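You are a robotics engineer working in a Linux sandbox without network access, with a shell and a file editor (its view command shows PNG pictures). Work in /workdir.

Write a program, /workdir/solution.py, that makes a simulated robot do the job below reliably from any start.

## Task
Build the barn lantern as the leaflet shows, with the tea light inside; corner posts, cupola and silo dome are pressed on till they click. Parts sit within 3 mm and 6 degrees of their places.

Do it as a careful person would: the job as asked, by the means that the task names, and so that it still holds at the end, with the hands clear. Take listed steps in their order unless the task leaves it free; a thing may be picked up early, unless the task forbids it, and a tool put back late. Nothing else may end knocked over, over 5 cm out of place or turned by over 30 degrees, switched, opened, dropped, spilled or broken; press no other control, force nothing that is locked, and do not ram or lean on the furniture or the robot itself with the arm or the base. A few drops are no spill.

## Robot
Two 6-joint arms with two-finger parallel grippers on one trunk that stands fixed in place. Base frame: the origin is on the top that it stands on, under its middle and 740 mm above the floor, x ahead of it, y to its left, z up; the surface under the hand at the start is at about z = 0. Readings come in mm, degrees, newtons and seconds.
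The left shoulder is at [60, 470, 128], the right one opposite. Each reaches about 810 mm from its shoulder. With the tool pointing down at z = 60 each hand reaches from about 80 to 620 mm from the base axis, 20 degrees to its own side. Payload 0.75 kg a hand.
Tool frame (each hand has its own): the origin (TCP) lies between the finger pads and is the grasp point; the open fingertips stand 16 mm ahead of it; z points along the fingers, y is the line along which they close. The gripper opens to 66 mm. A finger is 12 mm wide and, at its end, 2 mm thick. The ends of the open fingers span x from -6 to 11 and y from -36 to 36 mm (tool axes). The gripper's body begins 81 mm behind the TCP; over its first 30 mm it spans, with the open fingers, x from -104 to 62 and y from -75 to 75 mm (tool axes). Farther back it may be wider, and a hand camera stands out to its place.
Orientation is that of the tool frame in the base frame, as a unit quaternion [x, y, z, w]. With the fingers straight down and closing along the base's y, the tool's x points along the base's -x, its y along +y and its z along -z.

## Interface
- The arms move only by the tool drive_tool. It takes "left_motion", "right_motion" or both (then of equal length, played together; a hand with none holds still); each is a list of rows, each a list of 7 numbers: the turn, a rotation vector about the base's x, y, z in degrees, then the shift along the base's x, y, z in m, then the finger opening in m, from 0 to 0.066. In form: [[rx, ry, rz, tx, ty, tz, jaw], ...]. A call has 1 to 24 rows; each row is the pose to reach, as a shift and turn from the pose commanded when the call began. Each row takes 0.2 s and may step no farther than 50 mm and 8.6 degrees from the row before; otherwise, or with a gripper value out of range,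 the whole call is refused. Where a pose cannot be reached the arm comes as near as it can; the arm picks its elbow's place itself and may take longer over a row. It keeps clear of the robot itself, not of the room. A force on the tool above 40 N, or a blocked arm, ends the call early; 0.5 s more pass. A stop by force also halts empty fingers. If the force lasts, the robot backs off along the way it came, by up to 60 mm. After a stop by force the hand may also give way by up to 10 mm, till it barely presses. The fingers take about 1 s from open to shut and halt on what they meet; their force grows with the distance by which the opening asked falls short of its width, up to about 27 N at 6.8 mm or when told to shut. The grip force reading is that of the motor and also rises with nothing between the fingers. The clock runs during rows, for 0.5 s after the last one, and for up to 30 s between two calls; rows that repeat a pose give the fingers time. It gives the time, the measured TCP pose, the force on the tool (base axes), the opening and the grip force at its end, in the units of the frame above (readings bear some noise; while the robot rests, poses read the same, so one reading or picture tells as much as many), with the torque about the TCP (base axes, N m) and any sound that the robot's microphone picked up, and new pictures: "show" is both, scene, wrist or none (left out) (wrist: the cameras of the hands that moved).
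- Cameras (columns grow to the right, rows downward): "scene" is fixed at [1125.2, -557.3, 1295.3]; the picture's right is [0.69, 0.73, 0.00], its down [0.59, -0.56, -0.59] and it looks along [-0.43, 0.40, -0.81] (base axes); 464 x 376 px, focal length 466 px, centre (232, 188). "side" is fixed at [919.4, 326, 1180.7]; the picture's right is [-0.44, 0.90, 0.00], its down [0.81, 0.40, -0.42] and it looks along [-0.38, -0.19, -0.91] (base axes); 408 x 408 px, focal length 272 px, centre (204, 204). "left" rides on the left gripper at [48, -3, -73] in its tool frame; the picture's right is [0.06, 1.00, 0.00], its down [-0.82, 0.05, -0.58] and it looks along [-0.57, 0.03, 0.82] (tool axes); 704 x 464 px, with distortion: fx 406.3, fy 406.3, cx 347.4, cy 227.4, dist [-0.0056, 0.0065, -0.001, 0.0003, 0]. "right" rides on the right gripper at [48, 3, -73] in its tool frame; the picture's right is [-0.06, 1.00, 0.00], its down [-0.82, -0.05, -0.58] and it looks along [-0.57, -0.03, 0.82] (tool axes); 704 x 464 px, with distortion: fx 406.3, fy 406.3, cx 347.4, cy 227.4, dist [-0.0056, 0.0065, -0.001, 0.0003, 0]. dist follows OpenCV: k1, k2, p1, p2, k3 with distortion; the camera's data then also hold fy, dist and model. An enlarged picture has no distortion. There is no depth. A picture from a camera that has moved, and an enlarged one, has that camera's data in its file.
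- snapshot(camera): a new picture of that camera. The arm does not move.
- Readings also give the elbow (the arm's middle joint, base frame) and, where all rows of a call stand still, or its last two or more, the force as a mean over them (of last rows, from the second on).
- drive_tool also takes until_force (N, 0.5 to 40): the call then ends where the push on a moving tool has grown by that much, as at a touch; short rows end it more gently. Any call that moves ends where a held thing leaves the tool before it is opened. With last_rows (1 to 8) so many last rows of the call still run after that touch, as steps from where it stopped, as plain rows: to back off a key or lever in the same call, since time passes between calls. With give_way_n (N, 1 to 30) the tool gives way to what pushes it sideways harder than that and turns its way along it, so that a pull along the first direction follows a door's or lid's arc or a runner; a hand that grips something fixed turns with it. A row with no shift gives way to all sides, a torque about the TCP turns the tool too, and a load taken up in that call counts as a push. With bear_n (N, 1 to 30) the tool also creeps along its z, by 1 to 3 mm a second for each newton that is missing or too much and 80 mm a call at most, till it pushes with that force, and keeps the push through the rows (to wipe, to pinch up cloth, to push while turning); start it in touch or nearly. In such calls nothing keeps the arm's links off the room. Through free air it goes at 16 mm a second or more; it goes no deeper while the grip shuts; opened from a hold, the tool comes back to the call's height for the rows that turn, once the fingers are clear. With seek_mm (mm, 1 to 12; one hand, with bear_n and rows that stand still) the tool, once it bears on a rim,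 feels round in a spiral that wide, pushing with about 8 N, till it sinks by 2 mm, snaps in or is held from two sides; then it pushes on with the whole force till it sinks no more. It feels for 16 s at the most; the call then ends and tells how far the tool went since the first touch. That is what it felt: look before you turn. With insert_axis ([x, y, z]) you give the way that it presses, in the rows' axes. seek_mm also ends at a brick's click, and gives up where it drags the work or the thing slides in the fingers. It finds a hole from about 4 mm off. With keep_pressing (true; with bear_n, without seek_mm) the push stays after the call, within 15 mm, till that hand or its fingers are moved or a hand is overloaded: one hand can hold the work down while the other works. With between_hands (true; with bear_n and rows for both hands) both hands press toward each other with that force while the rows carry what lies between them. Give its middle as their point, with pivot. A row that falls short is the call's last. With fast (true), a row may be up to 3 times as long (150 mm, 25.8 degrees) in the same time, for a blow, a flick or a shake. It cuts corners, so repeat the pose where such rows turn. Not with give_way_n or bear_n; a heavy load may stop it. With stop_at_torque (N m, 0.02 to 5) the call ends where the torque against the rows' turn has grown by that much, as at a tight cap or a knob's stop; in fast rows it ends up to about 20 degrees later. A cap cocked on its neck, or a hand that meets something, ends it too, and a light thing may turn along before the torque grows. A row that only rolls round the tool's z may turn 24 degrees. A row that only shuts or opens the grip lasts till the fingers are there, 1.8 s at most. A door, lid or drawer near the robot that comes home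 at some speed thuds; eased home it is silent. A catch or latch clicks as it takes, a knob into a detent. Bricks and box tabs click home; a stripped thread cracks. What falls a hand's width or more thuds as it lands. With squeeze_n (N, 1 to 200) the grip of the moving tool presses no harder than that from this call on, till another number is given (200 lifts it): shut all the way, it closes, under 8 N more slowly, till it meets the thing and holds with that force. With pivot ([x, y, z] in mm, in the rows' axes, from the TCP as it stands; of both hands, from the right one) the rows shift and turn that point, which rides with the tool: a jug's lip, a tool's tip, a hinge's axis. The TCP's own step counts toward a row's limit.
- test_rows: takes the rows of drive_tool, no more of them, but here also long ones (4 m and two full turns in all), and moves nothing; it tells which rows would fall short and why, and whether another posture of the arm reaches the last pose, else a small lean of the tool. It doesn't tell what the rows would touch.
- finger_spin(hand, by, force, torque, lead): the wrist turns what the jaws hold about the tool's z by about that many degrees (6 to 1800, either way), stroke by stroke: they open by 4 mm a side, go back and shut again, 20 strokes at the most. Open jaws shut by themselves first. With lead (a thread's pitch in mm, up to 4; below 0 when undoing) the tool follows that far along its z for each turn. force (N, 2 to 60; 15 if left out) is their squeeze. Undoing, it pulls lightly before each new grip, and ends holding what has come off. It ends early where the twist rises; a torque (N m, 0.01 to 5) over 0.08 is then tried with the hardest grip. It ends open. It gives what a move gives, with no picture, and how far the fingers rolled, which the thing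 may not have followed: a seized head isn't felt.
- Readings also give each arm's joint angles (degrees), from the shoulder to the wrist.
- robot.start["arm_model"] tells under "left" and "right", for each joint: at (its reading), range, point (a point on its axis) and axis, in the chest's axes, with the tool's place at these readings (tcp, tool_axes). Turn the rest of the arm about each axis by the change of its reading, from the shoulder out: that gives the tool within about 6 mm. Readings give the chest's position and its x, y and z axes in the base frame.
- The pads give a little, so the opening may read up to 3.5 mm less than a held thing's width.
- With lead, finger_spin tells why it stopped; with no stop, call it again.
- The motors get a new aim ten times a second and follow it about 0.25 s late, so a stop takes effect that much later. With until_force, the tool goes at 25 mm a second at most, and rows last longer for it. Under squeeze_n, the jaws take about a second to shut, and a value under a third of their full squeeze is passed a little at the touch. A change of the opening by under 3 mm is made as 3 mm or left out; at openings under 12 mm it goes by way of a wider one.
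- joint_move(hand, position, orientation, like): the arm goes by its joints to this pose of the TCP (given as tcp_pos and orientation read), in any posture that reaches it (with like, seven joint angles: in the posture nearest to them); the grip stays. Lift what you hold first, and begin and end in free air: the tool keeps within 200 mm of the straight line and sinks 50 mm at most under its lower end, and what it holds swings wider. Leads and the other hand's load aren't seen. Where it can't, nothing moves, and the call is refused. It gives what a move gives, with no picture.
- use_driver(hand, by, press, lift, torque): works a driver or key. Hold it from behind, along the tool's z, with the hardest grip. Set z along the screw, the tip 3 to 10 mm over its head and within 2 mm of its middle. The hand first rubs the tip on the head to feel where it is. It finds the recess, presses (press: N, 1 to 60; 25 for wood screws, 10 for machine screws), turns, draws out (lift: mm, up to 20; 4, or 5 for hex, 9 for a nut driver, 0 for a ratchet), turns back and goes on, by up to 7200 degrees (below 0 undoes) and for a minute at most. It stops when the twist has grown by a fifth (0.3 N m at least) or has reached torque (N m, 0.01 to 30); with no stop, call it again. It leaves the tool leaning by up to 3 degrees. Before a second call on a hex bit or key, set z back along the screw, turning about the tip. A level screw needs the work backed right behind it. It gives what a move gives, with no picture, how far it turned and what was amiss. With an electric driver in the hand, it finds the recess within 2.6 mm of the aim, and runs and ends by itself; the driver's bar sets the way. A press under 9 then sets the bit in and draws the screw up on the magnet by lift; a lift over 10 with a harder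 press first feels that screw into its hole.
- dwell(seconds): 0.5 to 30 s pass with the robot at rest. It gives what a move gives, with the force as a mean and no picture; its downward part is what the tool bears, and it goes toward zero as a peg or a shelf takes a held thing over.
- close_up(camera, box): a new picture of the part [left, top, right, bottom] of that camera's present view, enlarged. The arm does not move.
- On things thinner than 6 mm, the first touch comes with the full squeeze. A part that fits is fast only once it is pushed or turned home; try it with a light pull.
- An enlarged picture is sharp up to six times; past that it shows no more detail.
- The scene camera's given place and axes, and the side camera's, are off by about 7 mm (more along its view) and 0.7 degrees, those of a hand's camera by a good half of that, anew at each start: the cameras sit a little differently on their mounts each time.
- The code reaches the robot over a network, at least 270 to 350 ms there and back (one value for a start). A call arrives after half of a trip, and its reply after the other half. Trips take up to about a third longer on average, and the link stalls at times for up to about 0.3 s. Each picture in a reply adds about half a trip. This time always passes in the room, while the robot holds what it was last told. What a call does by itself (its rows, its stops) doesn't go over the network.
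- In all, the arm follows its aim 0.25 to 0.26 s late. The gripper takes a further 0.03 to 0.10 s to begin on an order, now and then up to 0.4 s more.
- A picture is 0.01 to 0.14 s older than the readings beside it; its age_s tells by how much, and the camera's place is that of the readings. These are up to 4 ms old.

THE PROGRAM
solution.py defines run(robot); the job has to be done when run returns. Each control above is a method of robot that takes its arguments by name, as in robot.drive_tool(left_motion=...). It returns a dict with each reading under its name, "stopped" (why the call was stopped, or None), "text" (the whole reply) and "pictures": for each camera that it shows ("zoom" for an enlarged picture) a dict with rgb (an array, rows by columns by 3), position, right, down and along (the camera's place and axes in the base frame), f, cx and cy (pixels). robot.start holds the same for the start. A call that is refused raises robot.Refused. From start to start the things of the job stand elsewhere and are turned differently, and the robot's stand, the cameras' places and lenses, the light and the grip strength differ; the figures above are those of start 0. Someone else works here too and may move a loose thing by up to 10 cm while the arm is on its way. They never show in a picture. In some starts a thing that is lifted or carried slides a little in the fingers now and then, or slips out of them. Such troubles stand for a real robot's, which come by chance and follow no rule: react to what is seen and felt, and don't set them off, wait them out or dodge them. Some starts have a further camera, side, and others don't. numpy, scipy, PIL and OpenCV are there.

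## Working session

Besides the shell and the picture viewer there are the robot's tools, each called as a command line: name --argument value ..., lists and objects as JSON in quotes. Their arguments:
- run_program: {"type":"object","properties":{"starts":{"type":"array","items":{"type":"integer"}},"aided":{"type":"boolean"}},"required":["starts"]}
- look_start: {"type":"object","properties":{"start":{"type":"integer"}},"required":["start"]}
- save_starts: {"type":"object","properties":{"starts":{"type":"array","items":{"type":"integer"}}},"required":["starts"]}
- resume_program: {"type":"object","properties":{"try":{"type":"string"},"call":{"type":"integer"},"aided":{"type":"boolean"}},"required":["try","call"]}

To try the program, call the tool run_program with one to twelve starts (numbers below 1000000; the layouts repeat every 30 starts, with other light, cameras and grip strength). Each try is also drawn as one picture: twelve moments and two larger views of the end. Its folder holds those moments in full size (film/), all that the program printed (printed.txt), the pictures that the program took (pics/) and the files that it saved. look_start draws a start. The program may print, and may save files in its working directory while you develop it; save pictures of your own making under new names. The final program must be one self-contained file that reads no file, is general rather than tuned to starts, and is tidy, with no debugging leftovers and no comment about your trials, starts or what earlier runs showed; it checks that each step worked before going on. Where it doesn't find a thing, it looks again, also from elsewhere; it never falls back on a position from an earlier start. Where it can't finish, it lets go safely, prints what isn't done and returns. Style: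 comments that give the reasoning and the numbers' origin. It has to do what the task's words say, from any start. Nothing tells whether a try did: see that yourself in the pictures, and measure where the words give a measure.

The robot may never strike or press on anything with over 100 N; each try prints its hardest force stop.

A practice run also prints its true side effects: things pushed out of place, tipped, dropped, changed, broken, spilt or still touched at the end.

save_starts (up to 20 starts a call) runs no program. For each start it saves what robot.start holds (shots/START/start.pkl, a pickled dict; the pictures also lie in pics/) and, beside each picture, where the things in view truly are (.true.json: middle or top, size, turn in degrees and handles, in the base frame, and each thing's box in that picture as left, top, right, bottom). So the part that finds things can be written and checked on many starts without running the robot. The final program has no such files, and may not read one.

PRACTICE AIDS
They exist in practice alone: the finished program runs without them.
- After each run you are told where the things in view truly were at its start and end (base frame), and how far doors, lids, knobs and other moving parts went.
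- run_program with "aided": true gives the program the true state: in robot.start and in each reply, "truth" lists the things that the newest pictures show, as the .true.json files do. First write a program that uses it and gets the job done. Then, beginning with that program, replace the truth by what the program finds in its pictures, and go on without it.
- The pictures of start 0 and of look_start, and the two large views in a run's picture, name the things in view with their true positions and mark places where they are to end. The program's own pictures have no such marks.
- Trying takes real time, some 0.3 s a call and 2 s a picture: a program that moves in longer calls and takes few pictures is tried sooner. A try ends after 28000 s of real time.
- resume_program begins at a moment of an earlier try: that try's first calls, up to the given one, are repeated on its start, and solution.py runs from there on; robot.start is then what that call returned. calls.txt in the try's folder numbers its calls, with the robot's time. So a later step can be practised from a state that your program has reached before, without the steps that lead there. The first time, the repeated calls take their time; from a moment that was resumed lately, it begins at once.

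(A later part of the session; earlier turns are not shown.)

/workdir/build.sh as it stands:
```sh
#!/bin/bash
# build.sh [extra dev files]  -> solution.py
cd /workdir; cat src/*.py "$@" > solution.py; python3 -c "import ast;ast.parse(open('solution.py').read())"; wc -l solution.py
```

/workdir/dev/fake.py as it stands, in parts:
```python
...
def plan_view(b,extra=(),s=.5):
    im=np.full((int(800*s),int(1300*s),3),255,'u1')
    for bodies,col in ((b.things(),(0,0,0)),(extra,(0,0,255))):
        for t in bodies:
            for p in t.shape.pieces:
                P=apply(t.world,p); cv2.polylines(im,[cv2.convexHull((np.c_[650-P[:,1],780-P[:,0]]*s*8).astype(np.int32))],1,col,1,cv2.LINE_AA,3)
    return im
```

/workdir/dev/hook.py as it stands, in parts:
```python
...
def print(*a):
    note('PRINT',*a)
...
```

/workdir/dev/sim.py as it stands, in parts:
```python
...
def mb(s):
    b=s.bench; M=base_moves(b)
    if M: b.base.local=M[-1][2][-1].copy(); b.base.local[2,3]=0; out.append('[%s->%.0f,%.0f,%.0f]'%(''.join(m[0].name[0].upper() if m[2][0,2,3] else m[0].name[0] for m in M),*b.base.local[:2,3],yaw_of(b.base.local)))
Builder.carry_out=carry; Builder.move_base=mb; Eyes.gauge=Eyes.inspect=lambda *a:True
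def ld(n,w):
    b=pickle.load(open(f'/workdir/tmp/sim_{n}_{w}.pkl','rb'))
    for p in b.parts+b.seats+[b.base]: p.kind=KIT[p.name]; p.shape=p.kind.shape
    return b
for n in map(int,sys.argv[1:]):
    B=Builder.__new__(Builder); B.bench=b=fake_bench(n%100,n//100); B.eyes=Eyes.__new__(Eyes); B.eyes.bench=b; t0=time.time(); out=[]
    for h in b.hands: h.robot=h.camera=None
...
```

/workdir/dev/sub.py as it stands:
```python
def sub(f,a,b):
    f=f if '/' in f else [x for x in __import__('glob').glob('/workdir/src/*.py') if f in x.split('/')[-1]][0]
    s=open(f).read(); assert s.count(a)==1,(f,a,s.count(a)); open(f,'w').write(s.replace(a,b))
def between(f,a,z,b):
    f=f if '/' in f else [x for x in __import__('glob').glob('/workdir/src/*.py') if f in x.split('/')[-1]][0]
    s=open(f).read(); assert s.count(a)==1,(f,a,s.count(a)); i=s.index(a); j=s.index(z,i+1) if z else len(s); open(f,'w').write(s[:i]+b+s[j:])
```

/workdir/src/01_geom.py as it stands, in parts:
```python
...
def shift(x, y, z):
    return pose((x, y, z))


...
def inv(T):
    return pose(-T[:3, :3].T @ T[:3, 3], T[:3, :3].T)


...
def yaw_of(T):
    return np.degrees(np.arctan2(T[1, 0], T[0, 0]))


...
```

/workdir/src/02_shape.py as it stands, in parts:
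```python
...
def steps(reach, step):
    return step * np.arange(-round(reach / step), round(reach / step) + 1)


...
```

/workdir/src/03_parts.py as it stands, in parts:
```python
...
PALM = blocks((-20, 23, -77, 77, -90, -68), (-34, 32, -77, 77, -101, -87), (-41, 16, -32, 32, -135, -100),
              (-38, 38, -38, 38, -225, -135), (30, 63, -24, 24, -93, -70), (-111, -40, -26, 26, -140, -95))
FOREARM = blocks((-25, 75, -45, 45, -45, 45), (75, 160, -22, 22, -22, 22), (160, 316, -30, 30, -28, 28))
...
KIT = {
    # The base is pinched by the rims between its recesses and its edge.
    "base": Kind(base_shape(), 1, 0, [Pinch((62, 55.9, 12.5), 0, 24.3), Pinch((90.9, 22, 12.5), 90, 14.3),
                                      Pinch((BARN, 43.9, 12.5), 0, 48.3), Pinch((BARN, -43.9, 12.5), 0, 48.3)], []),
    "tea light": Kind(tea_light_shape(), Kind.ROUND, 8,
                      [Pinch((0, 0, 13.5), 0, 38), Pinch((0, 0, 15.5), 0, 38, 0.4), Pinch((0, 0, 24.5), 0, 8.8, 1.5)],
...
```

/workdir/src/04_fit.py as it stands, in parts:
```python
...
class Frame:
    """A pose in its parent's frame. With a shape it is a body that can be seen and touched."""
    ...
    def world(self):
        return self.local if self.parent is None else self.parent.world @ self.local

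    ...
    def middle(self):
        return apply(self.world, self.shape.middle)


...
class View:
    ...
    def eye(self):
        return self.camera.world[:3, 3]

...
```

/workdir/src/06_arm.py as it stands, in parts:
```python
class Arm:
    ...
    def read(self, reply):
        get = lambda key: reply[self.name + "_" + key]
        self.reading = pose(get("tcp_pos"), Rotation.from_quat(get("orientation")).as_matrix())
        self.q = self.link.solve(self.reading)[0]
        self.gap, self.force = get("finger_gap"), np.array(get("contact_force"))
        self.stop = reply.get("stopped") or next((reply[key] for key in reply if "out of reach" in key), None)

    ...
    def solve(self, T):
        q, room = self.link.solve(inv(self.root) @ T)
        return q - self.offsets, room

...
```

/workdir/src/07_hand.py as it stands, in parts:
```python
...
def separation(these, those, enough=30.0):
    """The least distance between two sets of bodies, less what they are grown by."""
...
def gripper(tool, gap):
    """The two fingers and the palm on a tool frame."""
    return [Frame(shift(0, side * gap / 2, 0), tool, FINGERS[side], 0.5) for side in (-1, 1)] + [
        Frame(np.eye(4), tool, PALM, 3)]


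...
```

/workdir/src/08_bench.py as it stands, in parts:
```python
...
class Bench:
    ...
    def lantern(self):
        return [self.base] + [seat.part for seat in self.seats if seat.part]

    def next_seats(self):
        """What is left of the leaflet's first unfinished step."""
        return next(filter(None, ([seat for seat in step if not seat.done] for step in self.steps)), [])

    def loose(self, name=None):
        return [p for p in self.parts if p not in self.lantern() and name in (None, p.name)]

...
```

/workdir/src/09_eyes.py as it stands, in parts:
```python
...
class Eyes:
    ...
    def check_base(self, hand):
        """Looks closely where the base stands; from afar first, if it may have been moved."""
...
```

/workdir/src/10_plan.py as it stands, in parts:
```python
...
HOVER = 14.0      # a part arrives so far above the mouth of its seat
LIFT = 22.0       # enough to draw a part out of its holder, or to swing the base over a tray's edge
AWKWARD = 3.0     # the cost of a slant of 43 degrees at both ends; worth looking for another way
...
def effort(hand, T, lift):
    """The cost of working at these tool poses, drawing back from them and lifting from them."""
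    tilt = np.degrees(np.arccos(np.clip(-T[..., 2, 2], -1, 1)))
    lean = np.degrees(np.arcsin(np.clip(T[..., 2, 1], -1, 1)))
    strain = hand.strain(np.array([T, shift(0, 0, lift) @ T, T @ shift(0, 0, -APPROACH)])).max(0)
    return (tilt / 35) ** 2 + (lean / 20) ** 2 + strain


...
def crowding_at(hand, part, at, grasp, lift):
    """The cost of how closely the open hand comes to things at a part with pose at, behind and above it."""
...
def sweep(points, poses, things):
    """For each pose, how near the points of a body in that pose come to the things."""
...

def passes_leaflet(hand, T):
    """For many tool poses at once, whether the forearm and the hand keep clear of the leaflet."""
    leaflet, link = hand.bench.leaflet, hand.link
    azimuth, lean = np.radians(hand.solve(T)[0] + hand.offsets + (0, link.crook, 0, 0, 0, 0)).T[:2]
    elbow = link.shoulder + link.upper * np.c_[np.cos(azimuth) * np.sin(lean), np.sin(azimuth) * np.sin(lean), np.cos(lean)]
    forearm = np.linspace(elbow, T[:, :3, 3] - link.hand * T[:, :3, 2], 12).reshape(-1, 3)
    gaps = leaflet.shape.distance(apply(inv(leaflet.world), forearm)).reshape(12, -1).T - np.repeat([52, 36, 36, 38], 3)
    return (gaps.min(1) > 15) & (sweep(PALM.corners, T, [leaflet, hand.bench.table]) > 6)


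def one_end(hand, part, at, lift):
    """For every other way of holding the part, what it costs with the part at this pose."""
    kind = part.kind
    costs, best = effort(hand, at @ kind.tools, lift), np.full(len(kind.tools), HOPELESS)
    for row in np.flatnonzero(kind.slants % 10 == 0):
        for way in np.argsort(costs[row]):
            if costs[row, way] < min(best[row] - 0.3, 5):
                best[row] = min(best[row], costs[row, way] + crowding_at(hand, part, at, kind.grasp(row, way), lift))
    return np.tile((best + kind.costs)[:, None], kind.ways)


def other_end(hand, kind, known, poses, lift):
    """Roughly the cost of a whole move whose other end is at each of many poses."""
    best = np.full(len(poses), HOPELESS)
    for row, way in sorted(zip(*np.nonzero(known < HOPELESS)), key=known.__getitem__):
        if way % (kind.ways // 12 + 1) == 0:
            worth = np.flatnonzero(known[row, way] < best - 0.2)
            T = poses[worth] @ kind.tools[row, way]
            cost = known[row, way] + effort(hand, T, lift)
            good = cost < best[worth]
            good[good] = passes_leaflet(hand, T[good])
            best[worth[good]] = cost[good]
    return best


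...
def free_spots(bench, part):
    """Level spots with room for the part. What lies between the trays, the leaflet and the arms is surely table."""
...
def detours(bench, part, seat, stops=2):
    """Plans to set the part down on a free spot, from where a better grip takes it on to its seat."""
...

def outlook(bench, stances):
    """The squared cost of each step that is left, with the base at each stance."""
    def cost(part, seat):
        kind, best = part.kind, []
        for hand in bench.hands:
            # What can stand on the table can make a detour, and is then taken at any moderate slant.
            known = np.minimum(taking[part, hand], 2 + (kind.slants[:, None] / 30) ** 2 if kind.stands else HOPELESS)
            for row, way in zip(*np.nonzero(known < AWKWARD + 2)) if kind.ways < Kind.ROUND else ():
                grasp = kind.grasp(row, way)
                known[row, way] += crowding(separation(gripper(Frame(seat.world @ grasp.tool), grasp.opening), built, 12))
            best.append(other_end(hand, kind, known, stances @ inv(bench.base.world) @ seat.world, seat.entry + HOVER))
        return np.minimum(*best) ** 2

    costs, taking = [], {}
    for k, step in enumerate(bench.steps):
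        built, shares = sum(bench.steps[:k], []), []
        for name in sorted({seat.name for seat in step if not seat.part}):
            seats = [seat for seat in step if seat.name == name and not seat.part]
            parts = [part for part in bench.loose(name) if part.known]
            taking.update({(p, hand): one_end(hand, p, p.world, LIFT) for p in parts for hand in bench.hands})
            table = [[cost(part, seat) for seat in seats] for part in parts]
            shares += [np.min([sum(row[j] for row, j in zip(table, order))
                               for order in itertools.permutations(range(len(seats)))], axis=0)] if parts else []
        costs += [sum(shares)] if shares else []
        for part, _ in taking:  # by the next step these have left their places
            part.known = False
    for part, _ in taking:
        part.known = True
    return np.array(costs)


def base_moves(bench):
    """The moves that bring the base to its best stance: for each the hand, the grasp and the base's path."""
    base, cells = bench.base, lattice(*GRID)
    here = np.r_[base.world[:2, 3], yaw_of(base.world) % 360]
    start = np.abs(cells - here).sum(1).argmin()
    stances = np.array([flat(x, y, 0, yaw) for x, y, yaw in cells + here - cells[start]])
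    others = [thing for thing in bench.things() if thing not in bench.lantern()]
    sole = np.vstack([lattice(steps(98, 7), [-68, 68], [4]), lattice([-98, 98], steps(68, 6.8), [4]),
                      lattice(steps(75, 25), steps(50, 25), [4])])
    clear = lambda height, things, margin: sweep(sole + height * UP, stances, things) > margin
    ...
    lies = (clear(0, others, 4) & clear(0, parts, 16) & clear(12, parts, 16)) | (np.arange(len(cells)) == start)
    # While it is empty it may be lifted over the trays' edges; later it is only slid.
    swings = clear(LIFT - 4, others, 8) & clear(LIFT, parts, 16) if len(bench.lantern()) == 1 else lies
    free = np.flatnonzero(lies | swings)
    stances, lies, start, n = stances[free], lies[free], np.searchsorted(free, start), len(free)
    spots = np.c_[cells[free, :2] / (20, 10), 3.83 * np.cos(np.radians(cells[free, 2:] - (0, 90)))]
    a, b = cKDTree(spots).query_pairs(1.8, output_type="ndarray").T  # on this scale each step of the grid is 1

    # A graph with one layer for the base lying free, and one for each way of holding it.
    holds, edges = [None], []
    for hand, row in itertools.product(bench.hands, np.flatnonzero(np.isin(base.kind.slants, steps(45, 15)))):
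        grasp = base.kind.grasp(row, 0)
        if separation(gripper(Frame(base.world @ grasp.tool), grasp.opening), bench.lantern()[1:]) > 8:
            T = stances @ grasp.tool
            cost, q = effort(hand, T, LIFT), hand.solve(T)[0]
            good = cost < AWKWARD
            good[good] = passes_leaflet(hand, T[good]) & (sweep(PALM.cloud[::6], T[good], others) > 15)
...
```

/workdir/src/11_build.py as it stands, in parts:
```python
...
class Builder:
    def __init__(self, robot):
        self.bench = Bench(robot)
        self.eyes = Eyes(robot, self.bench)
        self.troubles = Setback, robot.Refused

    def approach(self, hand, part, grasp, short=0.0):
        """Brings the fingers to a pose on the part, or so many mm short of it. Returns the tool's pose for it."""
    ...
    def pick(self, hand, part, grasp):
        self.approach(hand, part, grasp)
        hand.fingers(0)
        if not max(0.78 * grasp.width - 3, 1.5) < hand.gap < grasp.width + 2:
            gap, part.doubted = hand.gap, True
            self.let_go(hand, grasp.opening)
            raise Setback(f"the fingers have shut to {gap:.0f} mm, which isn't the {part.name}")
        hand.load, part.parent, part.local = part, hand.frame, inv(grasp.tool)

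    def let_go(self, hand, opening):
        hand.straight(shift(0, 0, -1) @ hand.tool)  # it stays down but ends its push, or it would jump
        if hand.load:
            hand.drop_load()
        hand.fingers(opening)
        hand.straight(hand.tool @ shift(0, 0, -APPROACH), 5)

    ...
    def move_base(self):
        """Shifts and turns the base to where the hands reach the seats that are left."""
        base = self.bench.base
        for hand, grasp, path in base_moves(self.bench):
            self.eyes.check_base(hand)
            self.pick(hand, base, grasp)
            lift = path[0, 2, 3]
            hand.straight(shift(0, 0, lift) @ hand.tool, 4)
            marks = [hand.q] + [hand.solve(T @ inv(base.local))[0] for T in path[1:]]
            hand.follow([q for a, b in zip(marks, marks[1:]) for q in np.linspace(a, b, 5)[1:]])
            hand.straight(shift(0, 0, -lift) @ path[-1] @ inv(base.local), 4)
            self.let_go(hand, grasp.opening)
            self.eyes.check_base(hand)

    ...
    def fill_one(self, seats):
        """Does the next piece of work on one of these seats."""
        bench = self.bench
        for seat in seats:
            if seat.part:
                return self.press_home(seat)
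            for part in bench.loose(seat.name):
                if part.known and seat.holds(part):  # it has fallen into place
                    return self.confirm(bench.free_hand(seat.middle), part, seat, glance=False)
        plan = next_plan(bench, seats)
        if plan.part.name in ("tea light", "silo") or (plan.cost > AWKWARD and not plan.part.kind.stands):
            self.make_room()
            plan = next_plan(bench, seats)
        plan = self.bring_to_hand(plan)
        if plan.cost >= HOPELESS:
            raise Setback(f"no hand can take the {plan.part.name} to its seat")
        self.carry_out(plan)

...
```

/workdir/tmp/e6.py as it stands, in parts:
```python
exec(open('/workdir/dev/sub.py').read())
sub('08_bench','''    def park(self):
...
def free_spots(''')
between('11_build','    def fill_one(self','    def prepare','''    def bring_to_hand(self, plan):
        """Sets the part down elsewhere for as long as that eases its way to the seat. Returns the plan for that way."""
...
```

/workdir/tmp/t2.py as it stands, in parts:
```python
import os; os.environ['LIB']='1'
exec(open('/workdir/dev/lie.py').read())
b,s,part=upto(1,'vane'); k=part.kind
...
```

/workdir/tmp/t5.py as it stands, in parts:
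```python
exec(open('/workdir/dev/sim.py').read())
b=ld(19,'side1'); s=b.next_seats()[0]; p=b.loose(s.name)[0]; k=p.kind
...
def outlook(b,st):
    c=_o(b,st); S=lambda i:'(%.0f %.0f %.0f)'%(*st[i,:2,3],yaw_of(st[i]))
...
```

```bash
cd /workdir && grep -h "CARRY" runs/020*/notes.txt | awk '{for(i=1;i<=NF;i++) if($i=="cost" && $(i+1)>3) print}' | cut -c12-; grep -c "picked base" runs/0{18,19,20}*/notes.txt | tr '\n' ' '; grep -B1 -A3 "picked base" runs/020_start4/notes.txt | cut -c1-150; cat > tmp/e7.py <<'EOF'
exec(open('/workdir/dev/sub.py').read())
between('10_plan','def passes_leaflet','def one_end','''def passes_leaflet(hand, T):
    """For many tool poses at once, whether the forearm and the hand keep clear of the leaflet."""
    leaflet, link = hand.bench.leaflet, hand.link
    q = hand.solve(T)[0] + hand.offsets
    elbow = T.copy()
    elbow[:, :3, :3] = Rotation.from_euler("ZYX", np.c_[q[:, 0], q[:, 1] + q[:, 2] - 90, q[:, 3]], True).as_matrix()
    elbow[:, :3, 3] -= link.hand * T[:, :3, 2] + link.fore * elbow[:, :3, 0]
    return (sweep(FOREARM.cloud[::7], elbow, [leaflet]) > 12) & (sweep(PALM.corners, T, [leaflet, hand.bench.table]) > 6)


''')
sub('10_plan','''            good = cost < best[worth]
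            good[good] = passes_leaflet(hand, T[good])
            best[worth[good]] = cost[good]''','''            if (good := cost < best[worth] - 0.1).any():
                good[good] = passes_leaflet(hand, T[good])
                best[worth[good]] = cost[good]''')
sub('10_plan','''def outlook(bench, stances):
    """The squared cost of each step that is left, with the base at each stance."""''','''def outlook(bench, steps_left, stances):
    """The squared cost of each of these steps, with the base at each stance."""''')
sub('10_plan','grasp.opening), built, 12))','grasp.opening), seat.earlier, 12))')
between('10_plan','    costs, taking = [], {}','        for part, _ in taking:  #','''    costs, taking = np.zeros((len(steps_left), len(stances))), {}
    for k, step in enumerate(steps_left):
        for name in sorted({seat.name for seat in step}):
            seats = [seat for seat in step if seat.name == name]
            parts = [part for part in bench.loose(name) if part.known]
            taking.update({(p, hand): one_end(hand, p, p.world, LIFT) for p in parts for hand in bench.hands})
            table = [[cost(part, seat) for seat in seats] for part in parts]
            costs[k] += np.min([sum(row[j] for row, j in zip(table, order))
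                                for order in itertools.permutations(range(len(seats)))], axis=0)
''')
sub('10_plan','    return np.array(costs)','    return costs')
sub('10_plan','''    """The moves that bring the base to its best stance: for each the hand, the grasp and the base's path."""''','''    """The moves that bring the base to its best stance for now: for each the hand, the grasp and the base's path.

    Also tells whether it should be moved again before some later step.
    """''')
between('10_plan','    # A graph with one layer',None,'''    # A graph with one layer for the base lying free, and one for each way of holding it. Each edge has
    # a cost, and a number of steps for which it stays open before the lantern grows into the hand's way.
    steps_left = [seats for step in bench.steps if (seats := [seat for seat in step if not seat.part])]
    holds, edges = [None], [np.zeros((0, 4))]
    for hand, row in itertools.product(bench.hands, np.flatnonzero(np.isin(base.kind.slants, steps(45, 15)))):
        grasp = base.kind.grasp(row, 0)
        fingers, T = gripper(Frame(base.world @ grasp.tool), grasp.opening), stances @ grasp.tool
        lasts = sum(separation(fingers, [*bench.lantern()[1:], *step[0].earlier]) > 8 for step in steps_left)
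        cost, q = effort(hand, T, LIFT), hand.solve(T)[0]
        if lasts and (good := cost < AWKWARD).any():
            good[good] = passes_leaflet(hand, T[good]) & (sweep(PALM.cloud[::6], T[good], others) > 15)
            joined = good[a] & good[b] & (np.abs(q[a] - q[b]).max(1) < 40)
            layer, at = n * len(holds), np.flatnonzero(good & lies)
            edges += [np.c_[at, layer + at, 0.4 + 0.15 * cost[at], np.full(len(at), lasts)],
                      np.c_[layer + a, layer + b, 0.01 * np.linalg.norm(spots[a] - spots[b], axis=1),
                            np.where(lies[a] & lies[b], lasts, 1)][joined]]
            holds.append((hand, grasp))
    edges, goal = np.vstack(edges), n * len(holds)

    def ways_on(k, ends, prices):
        """For each node the least cost of moving on to one of the ends and paying its price, and the next node."""
        i, j, weights, _ = edges[edges[:, 3] > k].T
        care = 1 + len(steps_left[k][0].earlier) ** 0.5  # the more it carries, the less gladly it is moved
        graph = csr_matrix((np.r_[care * weights, prices], (np.r_[i, [goal] * len(ends)], np.r_[j, ends])), (goal + 1,) * 2)
        return dijkstra(graph, False, goal, True)

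    near = np.flatnonzero(np.isfinite(ways_on(0, [start], [1])[0][:n]))
    costs, rest = outlook(bench, steps_left, stances[near]) + 1, np.zeros(n)
    for k in reversed(range(len(costs))):
        rest, onward = ways_on(k, near, costs[k] + rest[near])
    nodes = [start]
    while onward[nodes[-1]] != goal:
        nodes.append(onward[nodes[-1]])
    runs = [(holds[layer], np.array(list(run)) % n) for layer, run in itertools.groupby(nodes, lambda node: node // n)]
    moves = [(*hold, shift(0, 0, 0 if lies[run].all() else LIFT) @ stances[run]) for hold, run in runs if hold]
    return moves, rest[nodes[-1]] < costs[:, near == nodes[-1]].sum() - 0.1
''')
sub('11_build','''        base = self.bench.base
        for hand, grasp, path in base_moves(self.bench):''','''        base, self.base_to_move = self.bench.base, True
        moves, again = base_moves(self.bench)
        for hand, grasp, path in moves:''')
sub('11_build','''            self.let_go(hand, grasp.opening)
            self.eyes.check_base(hand)
''','''            self.let_go(hand, grasp.opening)
            self.eyes.check_base(hand)
        self.base_to_move = again
''')
sub('11_build','''        self.troubles = Setback, robot.Refused
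''','''        self.troubles = Setback, robot.Refused
        self.base_to_move = True
''')
sub('11_build','if plan.part.name in ("tea light", "silo") or (','if self.base_to_move or (')
sub('/workdir/dev/sim.py','M=base_moves(b)','M,s.base_to_move=base_moves(b)')
sub('/workdir/dev/sim.py',"out.append('[%s->%.0f,%.0f,%.0f]'%(","out.append('[%s %s->%.0f,%.0f,%.0f]'%(b.next_seats()[0].name[:4],")
sub('/workdir/dev/sim.py','B.eyes.bench=b;','B.eyes.bench=b; B.base_to_move=True;')
sub('/workdir/dev/lie.py','M=base_moves(b)','M=base_moves(b)[0]')
EOF
python3 tmp/e7.py; export OMP_NUM_THREADS=1; (python3 dev/sim.py 13 15 4 > tmp/c1.txt 2>&1 &); timeout 570 python3 dev/sim.py 14 19 6; cat tmp/c1.txt
```

```text
 CARRY tea light right cost 5.04 slant 25 from [571. -37.  27.] to [375.  73.  25.] 
runs/018_start0/notes.txt:2 runs/018_start1/notes.txt:1 runs/018_start2/notes.txt:0 runs/018_start3/notes.txt:0 runs/018_start5/notes.txt:1 runs/018_start7/notes.txt:4 runs/019_start1/notes.txt:1 runs/019_start10/notes.txt:2 runs/019_start11/notes.txt:0 runs/019_start12/notes.txt:1 runs/019_start13/notes.txt:0 runs/019_start2/notes.txt:1 runs/019_start3/notes.txt:1 runs/019_start4/notes.txt:2 runs/019_start6/notes.txt:0 runs/019_start8/notes.txt:0 runs/019_start9/notes.txt:1 runs/020_start12/notes.txt:1 runs/020_start3/notes.txt:1 runs/020_start4/notes.txt:1 runs/020_start6/notes.txt:1 runs/020_start7/notes.txt:1 runs/020_start8/notes.txt:1  137  382.0   base at [455. -23.   7.] -118 chg [0.  0.1 0.  0.  0.  0. ] err [ 1.9 -4.6  0.1] tilt 0/0
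 144  395.1   picked base gap 47.90 off [-2.3 -0.8  0.5]
 158  420.1   base at [417. -19.   7.] -21 chg [ 0.7 -3.8  0.7  0.3 -0.  -7.6] err [ 2.3 -4.1  0.1] tilt 0/0
 165  434.4   gauge tea light  ag 0.94 v4 t1 chg [-0.2 -0.  -0.4 -0.2  0.7  0.5] err [-1.2 -5.5 -0.1] tilt 0/0
 165  434.4 CARRY tea light right cost 0.03 slant 0 from [ 542. -289.   27.] to [391.  -9.  25.] 
14 [tea  R->419,-27,-89] [roof r->459,-67,136] (cupo:l3.0/w28/13>12) (vane:r5.2/w44/40>40) 237s
19 [tea  lL->400,38,92] FAIL no hand can take the side wall to its seat (cupo:l2.6/w28/7>8) 74s
13 [tea  L->429,22,24] (tea :r2.3/w38/10>10) [cupo l->409,82,84] (cupo:l3.0/w28/2>3) 252s
15 [tea  l->417,141,-26] tea :r3.3/w38/35>35 side:l5.5/w4/45>45 [rear l->417,111,49] 225s
```

```bash
cd /workdir && pkill -f dev/sim.py; cat > tmp/e8.py <<'EOF'
exec(open('/workdir/dev/sub.py').read())
sub('10_plan','''    return (sweep(FOREARM.cloud[::7], elbow, [leaflet]) > 12) & (sweep(PALM.corners, T, [leaflet, hand.bench.table]) > 6)
''','''    ridge = leaflet.shape.cloud[leaflet.shape.cloud[:, 2] > 250]
    return ((sweep(ridge, np.linalg.inv(elbow) @ leaflet.world, [Frame(np.eye(4), None, FOREARM, leaflet.grow)]) > 10)
            & (sweep(PALM.corners, T, [leaflet, hand.bench.table]) > 6))
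''')
sub('10_plan','care = 1 + len(','care = 1 + 3 * len(')
EOF
python3 tmp/e8.py; export OMP_NUM_THREADS=1; (python3 dev/sim.py 19 4 > tmp/c1.txt 2>&1 &); cat > tmp/t6.py <<'EOF'
exec(open('/workdir/dev/sim.py').read())
b=ld(6,'vane1'); s=b.next_seats()[0]; p=b.loose(s.name)[0]; k=p.kind; print(b.base.middle,yaw_of(b.base.world),p.world.round(2))
for h in b.hands:
    for at,lift in ((p.world,LIFT),(s.world,s.entry+HOVER)):
        c=one_end(h,p,at,lift)[:,0]; print(h.name,[(int(i//114),int(k.slants[i]),float(round(c[i],1))) for i in np.argsort(c) if c[i]<9 and i>=3*114 and abs(k.slants[i])>=40][:14])
S=free_spots(b,p); print(len(S))
cv2.imwrite('tmp/pv.png',plan_view(b,[p]+[Frame(x,None,KIT['post'].shape) for x in S]))
print([(d.cost,d.seat.middle) for d in detours(b,p,s)])
EOF
python3 tmp/t6.py; sleep 100; cat tmp/c1.txt
```

```text
[370.   -81.     7.15] -19.0 [[ -0.97  -0.04  -0.23 339.56]
 [ -0.24   0.15   0.96  50.65]
 [  0.     0.99  -0.16   6.34]
 [  0.     0.     0.     1.  ]]
right []
right [(4, 40, 2.5), (5, 40, 2.5), (4, -40, 2.5), (5, -40, 2.5), (4, 50, 3.3), (5, 50, 3.3), (4, -50, 3.3), (5, -50, 3.3), (5, 60, 4.9), (4, 60, 5.0), (5, -60, 5.1), (4, -60, 5.1), (3, -60, 8.6)]
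left [(3, 90, 2.4), (3, -90, 2.5)]
left [(5, 40, 2.5), (4, 40, 2.5), (5, -40, 2.5), (4, -40, 2.5), (5, 50, 3.3), (4, 50, 3.3), (5, -50, 3.3), (4, -50, 3.3), (5, 60, 4.4), (4, 60, 4.4), (5, -60, 4.4), (4, -60, 4.4), (5, 70, 5.9), (4, 70, 5.9)]
124
[]
```

View /workdir/tmp/pv.png

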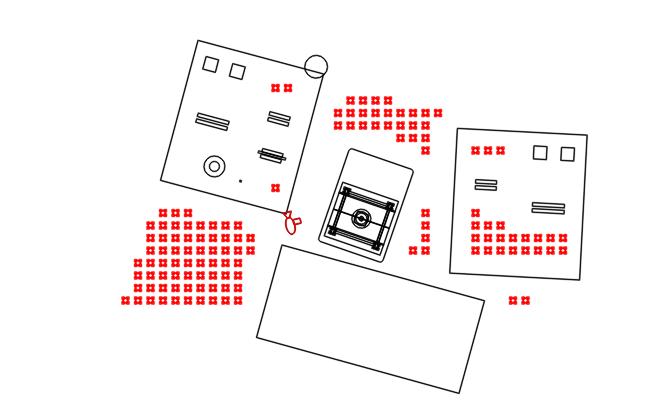

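```bash
cd /workdir && cat > tmp/t6.py <<'EOF'
exec(open('/workdir/dev/sim.py').read())
b=ld(6,'vane1'); s=b.next_seats()[0]; p=b.loose(s.name)[0]; k=p.kind
_o=other_end; _b=best_plan
def other_end(*a):
    c=_o(*a); print('oe',c.min().round(1),(c<9).sum(),end='; '); return c
def best_plan(*a):
    c=_b(*a); print('bp',round(c.cost,1),a[3].middle.round(),end='; '); return c
detours(b,p,s,1)
h=b.hands[1]
for i in np.flatnonzero((np.abs(k.slants)>=80)&(np.abs(k.slants)<=110)&(k.widths==10)):
    print(k.slants[i],effort(h,p.world@k.tools[i,0],LIFT).round(1),round(crowding_at(h,p,p.world,k.grasp(i,0),LIFT),1),round(separation(gripper(Frame(p.world@k.tools[i,0]),25),[p]),1),end=' | ')
EOF
OMP_NUM_THREADS=1 python3 tmp/t6.py; cat tmp/c1.txt
```

```text
oe 9.0 0; oe 2.4 640; oe 0.2 1025; oe 1.9 1342; bp 2.7 [405. 100.  13.]; bp 9.0 [343. -72. 173.]; bp 2.7 [305. 225.   5.]; bp 9.0 [343. -72. 173.]; -110 0.1 inf 1.8 | -105 0.0 inf 2.1 | -100 0.0 inf 2.2 | -95 0.0 inf 2.0 | -90 0.1 1.4 1.7 | -85 0.2 3.2 1.4 | -80 0.3 inf 1.2 | 80 inf inf 0.7 | 85 inf inf 0.8 | 90 inf inf 1.0 | 95 inf inf 1.2 | 100 inf inf 1.5 | 105 inf inf 1.8 | 110 inf inf 2.0 | -110 inf inf 1.8 | -105 inf inf 2.1 | -100 inf inf 2.2 | -95 inf inf 2.0 | -90 inf inf 1.7 | -85 inf inf 1.4 | -80 inf inf 1.2 | 80 0.3 inf 0.3 | 85 0.2 inf 0.8 | 90 0.1 1.3 1.0 | 95 0.0 4.6 1.2 | 100 0.0 inf 1.5 | 105 0.0 inf 1.8 | 110 0.1 inf 2.0 | 
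```

```bash
cd /workdir && cat > tmp/e9.py <<'EOF'
exec(open('/workdir/dev/sub.py').read())
between('10_plan',"    # Where one stop won't do","    return plans",'''    # Where one stop won't do, a good last stop near by is aimed at in place of the seat, in one turn after another.
    order = np.argsort(legs[1] + np.linalg.norm(poses[:, :3, 3] - part.middle, axis=1) / 200)
    sorts = 2 * (order % len(turns)) + (poses[order, 1, 3] > 0)
    for i in order[np.sort(np.unique(sorts, return_index=True)[1])]:
        if not plans and stops > 1 and legs[1][i] < AWKWARD + 1:
            plans = detours(bench, part, stop_at(i), stops - 1)
''')
EOF
python3 tmp/e9.py; cat tmp/c1.txt; export OMP_NUM_THREADS=1; timeout 500 python3 dev/sim.py 6; cat tmp/c1.txt
```

```text
6 [tea  r->350,-71,86] cupo:l3.1/w28/22>55 (vane:r5.9/w10/6>7) (vane:r5.7/w44/43>55) 82s
19 [tea  l->440,18,17] [side l->400,38,92] (cupo:l2.6/w28/7>8) 179s
```

```bash
cd /workdir && cat tmp/c1.txt; pkill -f dev/sim.py; export OMP_NUM_THREADS=1; (python3 dev/sim.py 4 8 1 0 7 > tmp/c1.txt 2>&1 &); timeout 575 python3 dev/sim.py 13 14 15 16 18; cat tmp/c1.txt
```

```text
19 [tea  l->440,18,17] [side l->400,38,92] (cupo:l2.6/w28/7>8) 179s
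13 [tea  L->429,22,24] (tea :r2.3/w38/10>10) [cupo l->409,82,84] (cupo:l3.0/w28/2>3) 255s
14 [tea  R->419,-27,-89] [side r->419,-57,76] cupo:l3.8/w28/34>45 (vane:l5.0/w4/0>0) vane:l5.0/w4/50>50 188s
4 [tea  rr->424,-1,66] (vane:l2.7/w4/10>10) 59s
8 [tea  L->376,100,88] FAIL no hand can take the tea light to its seat (cupo:l2.7/w28/1>2) 143s
1 [tea  l->393,-41,94] (cupo:l2.6/w28/2>2) (vane:l2.9/w4/0>0) dome:l3.5/w44/30>35 72s
0 [tea  rR->388,26,79] cupo:l3.3/w28/33>45 66s
7 [tea  L->420,-20,93] (vane:l2.5/w44/5>5) 51s
```

```bash
cd /workdir && pkill -f dev/sim.py; ./build.sh dev/hook.py
```

```text
2299 solution.py
```

run_program --starts '[4,6,13,14,15,16,19,1]' --aided true

```text
start 4: the program ran to its end; ended at 2454 s after 1267 calls; force stops 0; side effects: none; picture: runs/021_start4/film.png
truly, at the start (base frame, mm): barn yard base middle [544.0, -41.0, 7.0], turned -114.0 degrees; led tea light middle [543.0, -283.0, 27.0], turned -9.0 degrees; barn side wall middle [467.0, -253.0, 40.0], turned 96.0 degrees; barn side wall middle [530.0, 171.0, 40.0], turned 84.0 degrees; barn door wall middle [442.0, -384.0, 60.0], turned 96.0 degrees; barn rear wall middle [505.0, 302.0, 60.0], turned 84.0 degrees; barn roof middle [369.0, -256.0, 43.0], turned -92.0 degrees; fish weather vane middle [353.0, 109.0, 15.0], turned 162.0 degrees; barn silo middle [427.0, 376.0, 58.0], turned -105.0 degrees; picket fence middle [455.0, 175.0, 28.0], turned 84.0 degrees; barn corner post middle [555.0, -404.0, 45.0], turned 96.0 degrees; barn corner post middle [618.0, 322.0, 45.0], turned 84.0 degrees; barn corner post middle [548.0, -350.0, 45.0], turned 96.0 degrees; barn corner post middle [612.0, 267.0, 45.0], turned 84.0 degrees; barn cupola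 middle [362.0, 207.0, 22.0], turned 116.0 degrees; silo dome middle [629.0, 185.0, 20.0], turned -93.0 degrees
truly, at the end (base frame, mm): barn yard base middle [410.0, -27.0, 7.0], turned -69.0 degrees; led tea light middle [401.0, 0.0, 24.0], turned -81.0 degrees; barn side wall middle [415.0, -39.0, 47.0], turned 21.0 degrees; barn side wall middle [386.0, 39.0, 47.0], turned 20.0 degrees; barn door wall middle [291.0, -581.0, 2.0], turned -180.0 degrees; barn rear wall middle [443.0, 16.0, 67.0], turned 111.0 degrees; barn roof middle [369.0, -256.0, 43.0], turned -92.0 degrees; fish weather vane middle [353.0, 109.0, 15.0], turned 162.0 degrees; barn silo middle [427.0, 376.0, 58.0], turned -105.0 degrees; picket fence middle [455.0, 174.0, 28.0], turned 84.0 degrees; barn corner post middle [458.0, -24.0, 42.0], turned -72.0 degrees; barn corner post middle [428.0, 55.0, 42.0], turned 21.0 degrees; barn corner post middle [372.0, -56.0, 42.0], turned 111.0 degrees; barn corner post middle [342.0, 23.0, 42.0], turned 20.0 degrees; barn cupola middle [362.0, 207.0, 22.0], turned 116.0 degrees; silo dome middle [630.0, 185.0, 20.0], turned -93.0 degrees
seats 8 setbacks 10
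cpu 502 wall 2903

start 6: the program ran to its end; ended at 2473 s after 1349 calls; force stops 0; side effects: none; picture: runs/021_start6/film.png
truly, at the start (base frame, mm): barn yard base middle [470.0, -111.0, 7.0], turned -169.0 degrees; led tea light middle [413.0, -416.0, 27.0], turned -69.0 degrees; barn side wall middle [411.0, -321.0, 40.0], turned 87.0 degrees; barn side wall middle [543.0, 93.0, 40.0], turned 75.0 degrees; barn door wall middle [365.0, -446.0, 60.0], turned 87.0 degrees; barn rear wall middle [537.0, 226.0, 60.0], turned 75.0 degrees; barn roof middle [313.0, -296.0, 43.0], turned -83.0 degrees; fish weather vane middle [336.0, 65.0, 4.0], turned 124.0 degrees; barn silo middle [448.0, 222.0, 58.0], turned -110.0 degrees; picket fence middle [470.0, 107.0, 28.0], turned 75.0 degrees; barn corner post middle [474.0, -484.0, 45.0], turned 87.0 degrees; barn corner post middle [652.0, 229.0, 45.0], turned 75.0 degrees; barn corner post middle [476.0, -429.0, 45.0], turned 87.0 degrees; barn corner post middle [638.0, 176.0, 45.0], turned 75.0 degrees; barn cupola middle [347.0, 171.0, 14.0], turned 20.0 degrees; silo dome middle [646.0, 20.0, 18.0], turned -123.0 degrees
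truly, at the end (base frame, mm): barn yard base middle [353.0, -90.0, 7.0], turned 73.0 degrees; led tea light middle [345.0, -118.0, 24.0], turned -8.0 degrees; barn side wall middle [332.0, -158.0, 47.0], turned 163.0 degrees; barn side wall middle [357.0, -78.0, 47.0], turned 163.0 degrees; barn door wall middle [388.0, -131.0, 67.0], turned 73.0 degrees; barn rear wall middle [300.0, -104.0, 67.0], turned 73.0 degrees; barn roof middle [344.0, -117.0, 107.0], turned -107.0 degrees; fish weather vane middle [254.0, -435.0, 12.0], turned -45.0 degrees; barn silo middle [447.0, 223.0, 58.0], turned -110.0 degrees; picket fence middle [468.0, 108.0, 28.0], turned 75.0 degrees; barn corner post middle [376.0, -171.0, 42.0], turned 167.0 degrees; barn corner post middle [288.0, -144.0, 42.0], turned -17.0 degrees; barn corner post middle [401.0, -90.0, 42.0], turned 166.0 degrees; barn corner post middle [313.0, -64.0, 42.0], turned -19.0 degrees; barn cupola middle [344.0, -117.0, 152.0], turned -39.0 degrees; silo dome middle [644.0, 20.0, 18.0], turned -122.0 degrees
seats 11 setbacks 8
cpu 268 wall 2696

start 13: the program ran to its end; ended at 2738 s after 1438 calls; force stops 0; side effects: none; picture: runs/021_start13/film.png
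truly, at the start (base frame, mm): barn yard base middle [569.0, 92.0, 7.0], turned 174.0 degrees; led tea light middle [475.0, -77.0, 23.0], turned 6.0 degrees; barn side wall middle [576.0, -137.0, 40.0], turned 100.0 degrees; barn side wall middle [535.0, 272.0, 40.0], turned 95.0 degrees; barn door wall middle [560.0, -269.0, 60.0], turned 100.0 degrees; barn rear wall middle [484.0, 395.0, 60.0], turned 95.0 degrees; barn roof middle [469.0, -177.0, 43.0], turned 100.0 degrees; fish weather vane middle [287.0, 348.0, 15.0], turned 70.0 degrees; barn silo middle [387.0, 363.0, 58.0], turned -96.0 degrees; picket fence middle [460.0, 261.0, 28.0], turned 95.0 degrees; barn corner post middle [674.0, -282.0, 45.0], turned 100.0 degrees; barn corner post middle [591.0, 437.0, 45.0], turned 95.0 degrees; barn corner post middle [664.0, -228.0, 45.0], turned 100.0 degrees; barn corner post middle [596.0, 383.0, 45.0], turned 95.0 degrees; barn cupola middle [351.0, 225.0, 14.0], turned 98.0 degrees; silo dome middle [652.0, 330.0, 17.0], turned 120.0 degrees
truly, at the end (base frame, mm): barn yard base middle [391.0, 0.0, 7.0], turned 98.0 degrees; led tea light middle [394.0, -28.0, 24.0], turned 90.0 degrees; barn side wall middle [401.0, -69.0, 47.0], turned 8.0 degrees; barn side wall middle [390.0, 14.0, 47.0], turned -172.0 degrees; barn door wall middle [441.0, -22.0, 67.0], turned 98.0 degrees; barn rear wall middle [350.0, -34.0, 67.0], turned 98.0 degrees; barn roof middle [396.0, -28.0, 107.0], turned -82.0 degrees; fish weather vane middle [396.0, -28.0, 173.0], turned 100.0 degrees; barn silo middle [361.0, 59.0, 55.0], turned -35.0 degrees; picket fence middle [333.0, 521.0, 20.0], turned -177.0 degrees; barn corner post middle [355.0, -76.0, 42.0],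 turned -172.0 degrees; barn corner post middle [435.0, 20.0, 42.0], turned 98.0 degrees; barn corner post middle [447.0, -63.0, 42.0], turned -172.0 degrees; barn corner post middle [344.0, 8.0, 42.0], turned 98.0 degrees; barn cupola middle [396.0, -28.0, 152.0], turned 80.0 degrees; silo dome middle [361.0, 59.0, 109.0], turned 38.0 degrees
seats 14 setbacks 10
cpu 283 wall 3107

start 14: the program ran to its end; ended at 1983 s after 940 calls; force stops 0; side effects: none; picture: runs/021_start14/film.png
truly, at the start (base frame, mm): barn yard base middle [559.0, -57.0, 7.0], turned -164.0 degrees; led tea light middle [584.0, -231.0, 27.0], turned -4.0 degrees; barn side wall middle [488.0, -265.0, 40.0], turned 84.0 degrees; barn side wall middle [579.0, 142.0, 40.0], turned 84.0 degrees; barn door wall middle [436.0, -388.0, 60.0], turned 84.0 degrees; barn rear wall middle [553.0, 273.0, 60.0], turned 84.0 degrees; barn roof middle [334.0, -384.0, 43.0], turned -134.0 degrees; fish weather vane middle [432.0, 97.0, 23.0], turned -3.0 degrees; barn silo middle [490.0, 331.0, 58.0], turned -177.0 degrees; picket fence middle [504.0, 145.0, 28.0], turned 84.0 degrees; barn corner post middle [542.0, -431.0, 45.0], turned 84.0 degrees; barn corner post middle [666.0, 294.0, 45.0], turned 84.0 degrees; barn corner post middle [547.0, -377.0, 45.0], turned 84.0 degrees; barn corner post middle [660.0, 239.0, 45.0], turned 84.0 degrees; barn cupola middle [350.0, 250.0, 14.0], turned -62.0 degrees; silo dome middle [647.0, 164.0, 20.0], turned 63.0 degrees
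truly, at the end (base frame, mm): barn yard base middle [420.0, -25.0, 7.0], turned -89.0 degrees; led tea light middle [421.0, 4.0, 24.0], turned -33.0 degrees; barn side wall middle [421.0, -39.0, 47.0], turned 1.0 degrees; barn side wall middle [420.0, 45.0, 47.0], turned -179.0 degrees; barn door wall middle [374.0, 3.0, 67.0], turned -89.0 degrees; barn rear wall middle [466.0, 3.0, 67.0], turned 91.0 degrees; barn roof middle [334.0, -384.0, 43.0], turned -134.0 degrees; fish weather vane middle [438.0, 95.0, 23.0], turned -3.0 degrees; barn silo middle [494.0, 330.0, 58.0], turned -176.0 degrees; picket fence middle [510.0, 144.0, 28.0], turned 84.0 degrees; barn corner post middle [466.0, -38.0, 42.0], turned 1.0 degrees; barn corner post middle [373.0, 45.0, 42.0], turned 1.0 degrees; barn corner post middle [374.0, -39.0, 42.0], turned -178.0 degrees; barn corner post middle [465.0, 46.0, 42.0], turned 1.0 degrees; barn cupola middle [350.0, 250.0, 14.0], turned -62.0 degrees; silo dome middle [653.0, 164.0, 20.0], turned 63.0 degrees
seats 9 setbacks 12
cpu 443 wall 2328

start 15: the program ran to its end; ended at 2187 s after 1171 calls; force stops 0; side effects: none; picture: runs/021_start15/film.png
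truly, at the start (base frame, mm): barn yard base middle [557.0, 171.0, 7.0], turned -176.0 degrees; led tea light middle [630.0, -62.0, 27.0], turned 73.0 degrees; barn side wall middle [536.0, -71.0, 40.0], turned 111.0 degrees; barn side wall middle [506.0, 361.0, 40.0], turned 96.0 degrees; barn door wall middle [544.0, -203.0, 60.0], turned 111.0 degrees; barn rear wall middle [453.0, 483.0, 60.0], turned 96.0 degrees; barn roof middle [424.0, -89.0, 38.0], turned 114.0 degrees; fish weather vane middle [277.0, 436.0, 15.0], turned 174.0 degrees; barn silo middle [369.0, 493.0, 58.0], turned 63.0 degrees; picket fence middle [432.0, 348.0, 28.0], turned 96.0 degrees; barn corner post middle [658.0, -196.0, 45.0], turned 111.0 degrees; barn corner post middle [559.0, 527.0, 45.0], turned 96.0 degrees; barn corner post middle [639.0, -144.0, 45.0], turned 111.0 degrees; barn corner post middle [565.0, 473.0, 45.0], turned 96.0 degrees; barn cupola middle [340.0, 324.0, 22.0], turned 9.0 degrees; silo dome middle [606.0, 367.0, 20.0], turned 71.0 degrees
truly, at the end (base frame, mm): barn yard base middle [418.0, 102.0, 7.0], turned 50.0 degrees; led tea light middle [400.0, 81.0, 24.0], turned 112.0 degrees; barn side wall middle [373.0, 48.0, 47.0], turned 140.0 degrees; barn side wall middle [426.0, 113.0, 47.0], turned -40.0 degrees; barn door wall middle [435.0, 52.0, 67.0], turned 50.0 degrees; barn rear wall middle [365.0, 111.0, 67.0], turned 50.0 degrees; barn roof middle [400.0, 81.0, 107.0], turned 50.0 degrees; fish weather vane middle [401.0, 82.0, 173.0], turned 48.0 degrees; barn silo middle [440.0, 164.0, 55.0], turned 176.0 degrees; picket fence middle [494.0, 119.0, 25.0], turned 50.0 degrees; barn corner post middle [337.0, 78.0, 42.0], turned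 140.0 degrees; barn corner post middle [391.0, 142.0, 42.0], turned 50.0 degrees; barn corner post middle [408.0, 19.0, 42.0], turned 140.0 degrees; barn corner post middle [462.0, 83.0, 42.0], turned 50.0 degrees; barn cupola middle [400.0, 81.0, 152.0], turned 36.0 degrees; silo dome middle [440.0, 164.0, 109.0], turned -6.0 degrees
seats 15 setbacks 0
cpu 295 wall 2565

start 16: the program ran to its end; ended at 2619 s after 1357 calls; force stops 0; side effects: none; picture: runs/021_start16/film.png
truly, at the start (base frame, mm): barn yard base middle [582.0, 93.0, 7.0], turned -82.0 degrees; led tea light middle [567.0, -204.0, 27.0], turned -106.0 degrees; barn side wall middle [541.0, -113.0, 40.0], turned 100.0 degrees; barn side wall middle [527.0, 288.0, 40.0], turned 94.0 degrees; barn door wall middle [524.0, -245.0, 60.0], turned 100.0 degrees; barn rear wall middle [479.0, 412.0, 60.0], turned 94.0 degrees; barn roof middle [441.0, -231.0, 43.0], turned 4.0 degrees; fish weather vane middle [310.0, 376.0, 4.0], turned -95.0 degrees; barn silo middle [441.0, 548.0, 21.0], turned 2.0 degrees; picket fence middle [453.0, 278.0, 28.0], turned 94.0 degrees; barn corner post middle [638.0, -259.0, 45.0], turned 100.0 degrees; barn corner post middle [587.0, 452.0, 45.0], turned 94.0 degrees; barn corner post middle [628.0, -204.0, 45.0], turned 100.0 degrees; barn corner post middle [591.0, 397.0, 45.0], turned 94.0 degrees; barn cupola middle [393.0, 307.0, 22.0], turned -107.0 degrees; silo dome middle [624.0, 332.0, 20.0], turned -143.0 degrees
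truly, at the end (base frame, mm): barn yard base middle [398.0, 69.0, 7.0], turned 82.0 degrees; led tea light middle [395.0, 41.0, 24.0], turned -130.0 degrees; barn side wall middle [388.0, 0.0, 47.0], turned -8.0 degrees; barn side wall middle [400.0, 82.0, 47.0], turned -8.0 degrees; barn door wall middle [440.0, 35.0, 67.0], turned 82.0 degrees; barn rear wall middle [349.0, 48.0, 67.0], turned 82.0 degrees; barn roof middle [395.0, 41.0, 107.0], turned 82.0 degrees; fish weather vane middle [351.0, 450.0, 12.0], turned 32.0 degrees; barn silo middle [441.0, 548.0, 21.0], turned 2.0 degrees; picket fence middle [441.0, 289.0, 28.0], turned 93.0 degrees; barn corner post middle [343.0, 6.0, 42.0], turned 172.0 degrees; barn corner post middle [446.0, 76.0, 42.0], turned 82.0 degrees; barn corner post middle [434.0, -7.0, 42.0], turned 173.0 degrees; barn corner post middle [355.0, 89.0, 42.0], turned 82.0 degrees; barn cupola middle [395.0, 41.0, 152.0], turned 95.0 degrees; silo dome middle [613.0, 340.0, 20.0], turned -144.0 degrees
seats 11 setbacks 8
cpu 303 wall 2814

start 19: the program ran to its end; ended at 1774 s after 854 calls; force stops 0; side effects: none; picture: runs/021_start19/film.png
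truly, at the start (base frame, mm): barn yard base middle [560.0, 88.0, 7.0], turned -13.0 degrees; led tea light middle [629.0, -149.0, 27.0], turned -90.0 degrees; barn side wall middle [564.0, -113.0, 40.0], turned 99.0 degrees; barn side wall middle [523.0, 279.0, 40.0], turned 96.0 degrees; barn door wall middle [545.0, -245.0, 60.0], turned 99.0 degrees; barn rear wall middle [469.0, 401.0, 60.0], turned 96.0 degrees; barn roof middle [451.0, -193.0, 43.0], turned 6.0 degrees; fish weather vane middle [356.0, 195.0, 23.0], turned -96.0 degrees; barn silo middle [409.0, 446.0, 58.0], turned 73.0 degrees; picket fence middle [449.0, 266.0, 28.0], turned 96.0 degrees; barn corner post middle [658.0, -260.0, 45.0], turned 99.0 degrees; barn corner post middle [574.0, 446.0, 45.0], turned 96.0 degrees; barn corner post middle [650.0, -205.0, 45.0], turned 99.0 degrees; barn corner post middle [580.0, 391.0, 45.0], turned 96.0 degrees; barn cupola middle [329.0, 246.0, 14.0], turned -118.0 degrees; silo dome middle [581.0, 312.0, 20.0], turned 76.0 degrees
truly, at the end (base frame, mm): barn yard base middle [399.0, 37.0, 7.0], turned 92.0 degrees; led tea light middle [400.0, 10.0, 24.0], turned -41.0 degrees; barn side wall middle [313.0, -495.0, 2.0], turned -2.0 degrees; barn side wall middle [399.0, 50.0, 47.0], turned 2.0 degrees; barn door wall middle [545.0, -245.0, 60.0], turned 99.0 degrees; barn rear wall middle [468.0, 401.0, 60.0], turned 96.0 degrees; barn roof middle [451.0, -193.0, 43.0], turned 6.0 degrees; fish weather vane middle [356.0, 195.0, 23.0], turned -96.0 degrees; barn silo middle [409.0, 446.0, 58.0], turned 73.0 degrees; picket fence middle [448.0, 266.0, 28.0], turned 96.0 degrees; barn corner post middle [356.0, -35.0, 42.0], turned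 -178.0 degrees; barn corner post middle [445.0, 53.0, 42.0], turned 92.0 degrees; barn corner post middle [448.0, -31.0, 42.0], turned -178.0 degrees; barn corner post middle [353.0, 49.0, 42.0], turned 2.0 degrees; barn cupola middle [329.0, 246.0, 14.0], turned -118.0 degrees; silo dome middle [581.0, 312.0, 20.0], turned 76.0 degrees
seats 6 setbacks 10
cpu 280 wall 2048

start 1: the program ran to its end; ended at 2217 s after 1180 calls; force stops 0; side effects: none; picture: runs/021_start1/film.png
truly, at the start (base frame, mm): barn yard base middle [533.0, -11.0, 7.0], turned 94.0 degrees; led tea light middle [685.0, -313.0, 23.0], turned -44.0 degrees; barn side wall middle [561.0, -219.0, 40.0], turned 91.0 degrees; barn side wall middle [548.0, 195.0, 40.0], turned 93.0 degrees; barn door wall middle [523.0, -346.0, 60.0], turned 91.0 degrees; barn rear wall middle [501.0, 319.0, 60.0], turned 93.0 degrees; barn roof middle [448.0, -241.0, 43.0], turned 91.0 degrees; fish weather vane middle [368.0, 97.0, 15.0], turned 151.0 degrees; barn silo middle [446.0, 293.0, 58.0], turned -18.0 degrees; picket fence middle [473.0, 186.0, 28.0], turned 93.0 degrees; barn corner post middle [634.0, -377.0, 45.0], turned 91.0 degrees; barn corner post middle [609.0, 358.0, 45.0], turned 93.0 degrees; barn corner post middle [633.0, -322.0, 45.0], turned 91.0 degrees; barn corner post middle [612.0, 303.0, 45.0], turned 93.0 degrees; barn cupola middle [344.0, 289.0, 14.0], turned -73.0 degrees; silo dome middle [667.0, 149.0, 18.0], turned -118.0 degrees
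truly, at the end (base frame, mm): barn yard base middle [403.0, -35.0, 7.0], turned 96.0 degrees; led tea light middle [407.0, -63.0, 24.0], turned 77.0 degrees; barn side wall middle [411.0, -104.0, 47.0], turned 7.0 degrees; barn side wall middle [402.0, -21.0, 47.0], turned -174.0 degrees; barn door wall middle [452.0, -58.0, 67.0], turned -84.0 degrees; barn rear wall middle [361.0, -68.0, 67.0], turned -84.0 degrees; barn roof middle [408.0, -63.0, 107.0], turned 96.0 degrees; fish weather vane middle [408.0, -63.0, 173.0], turned 98.0 degrees; barn silo middle [375.0, 25.0, 55.0], turned 31.0 degrees; picket fence middle [444.0, 32.0, 25.0], turned 96.0 degrees; barn corner post middle [365.0, -109.0, 42.0], turned 93.0 degrees; barn corner post middle [356.0, -26.0, 42.0], turned 6.0 degrees; barn corner post middle [457.0, -99.0, 42.0], turned -174.0 degrees; barn corner post middle [447.0, -16.0, 42.0], turned 6.0 degrees; barn cupola middle [408.0, -63.0, 152.0], turned 49.0 degrees; silo dome middle [375.0, 25.0, 109.0], turned 123.0 degrees
seats 15 setbacks 1
cpu 283 wall 2605
```

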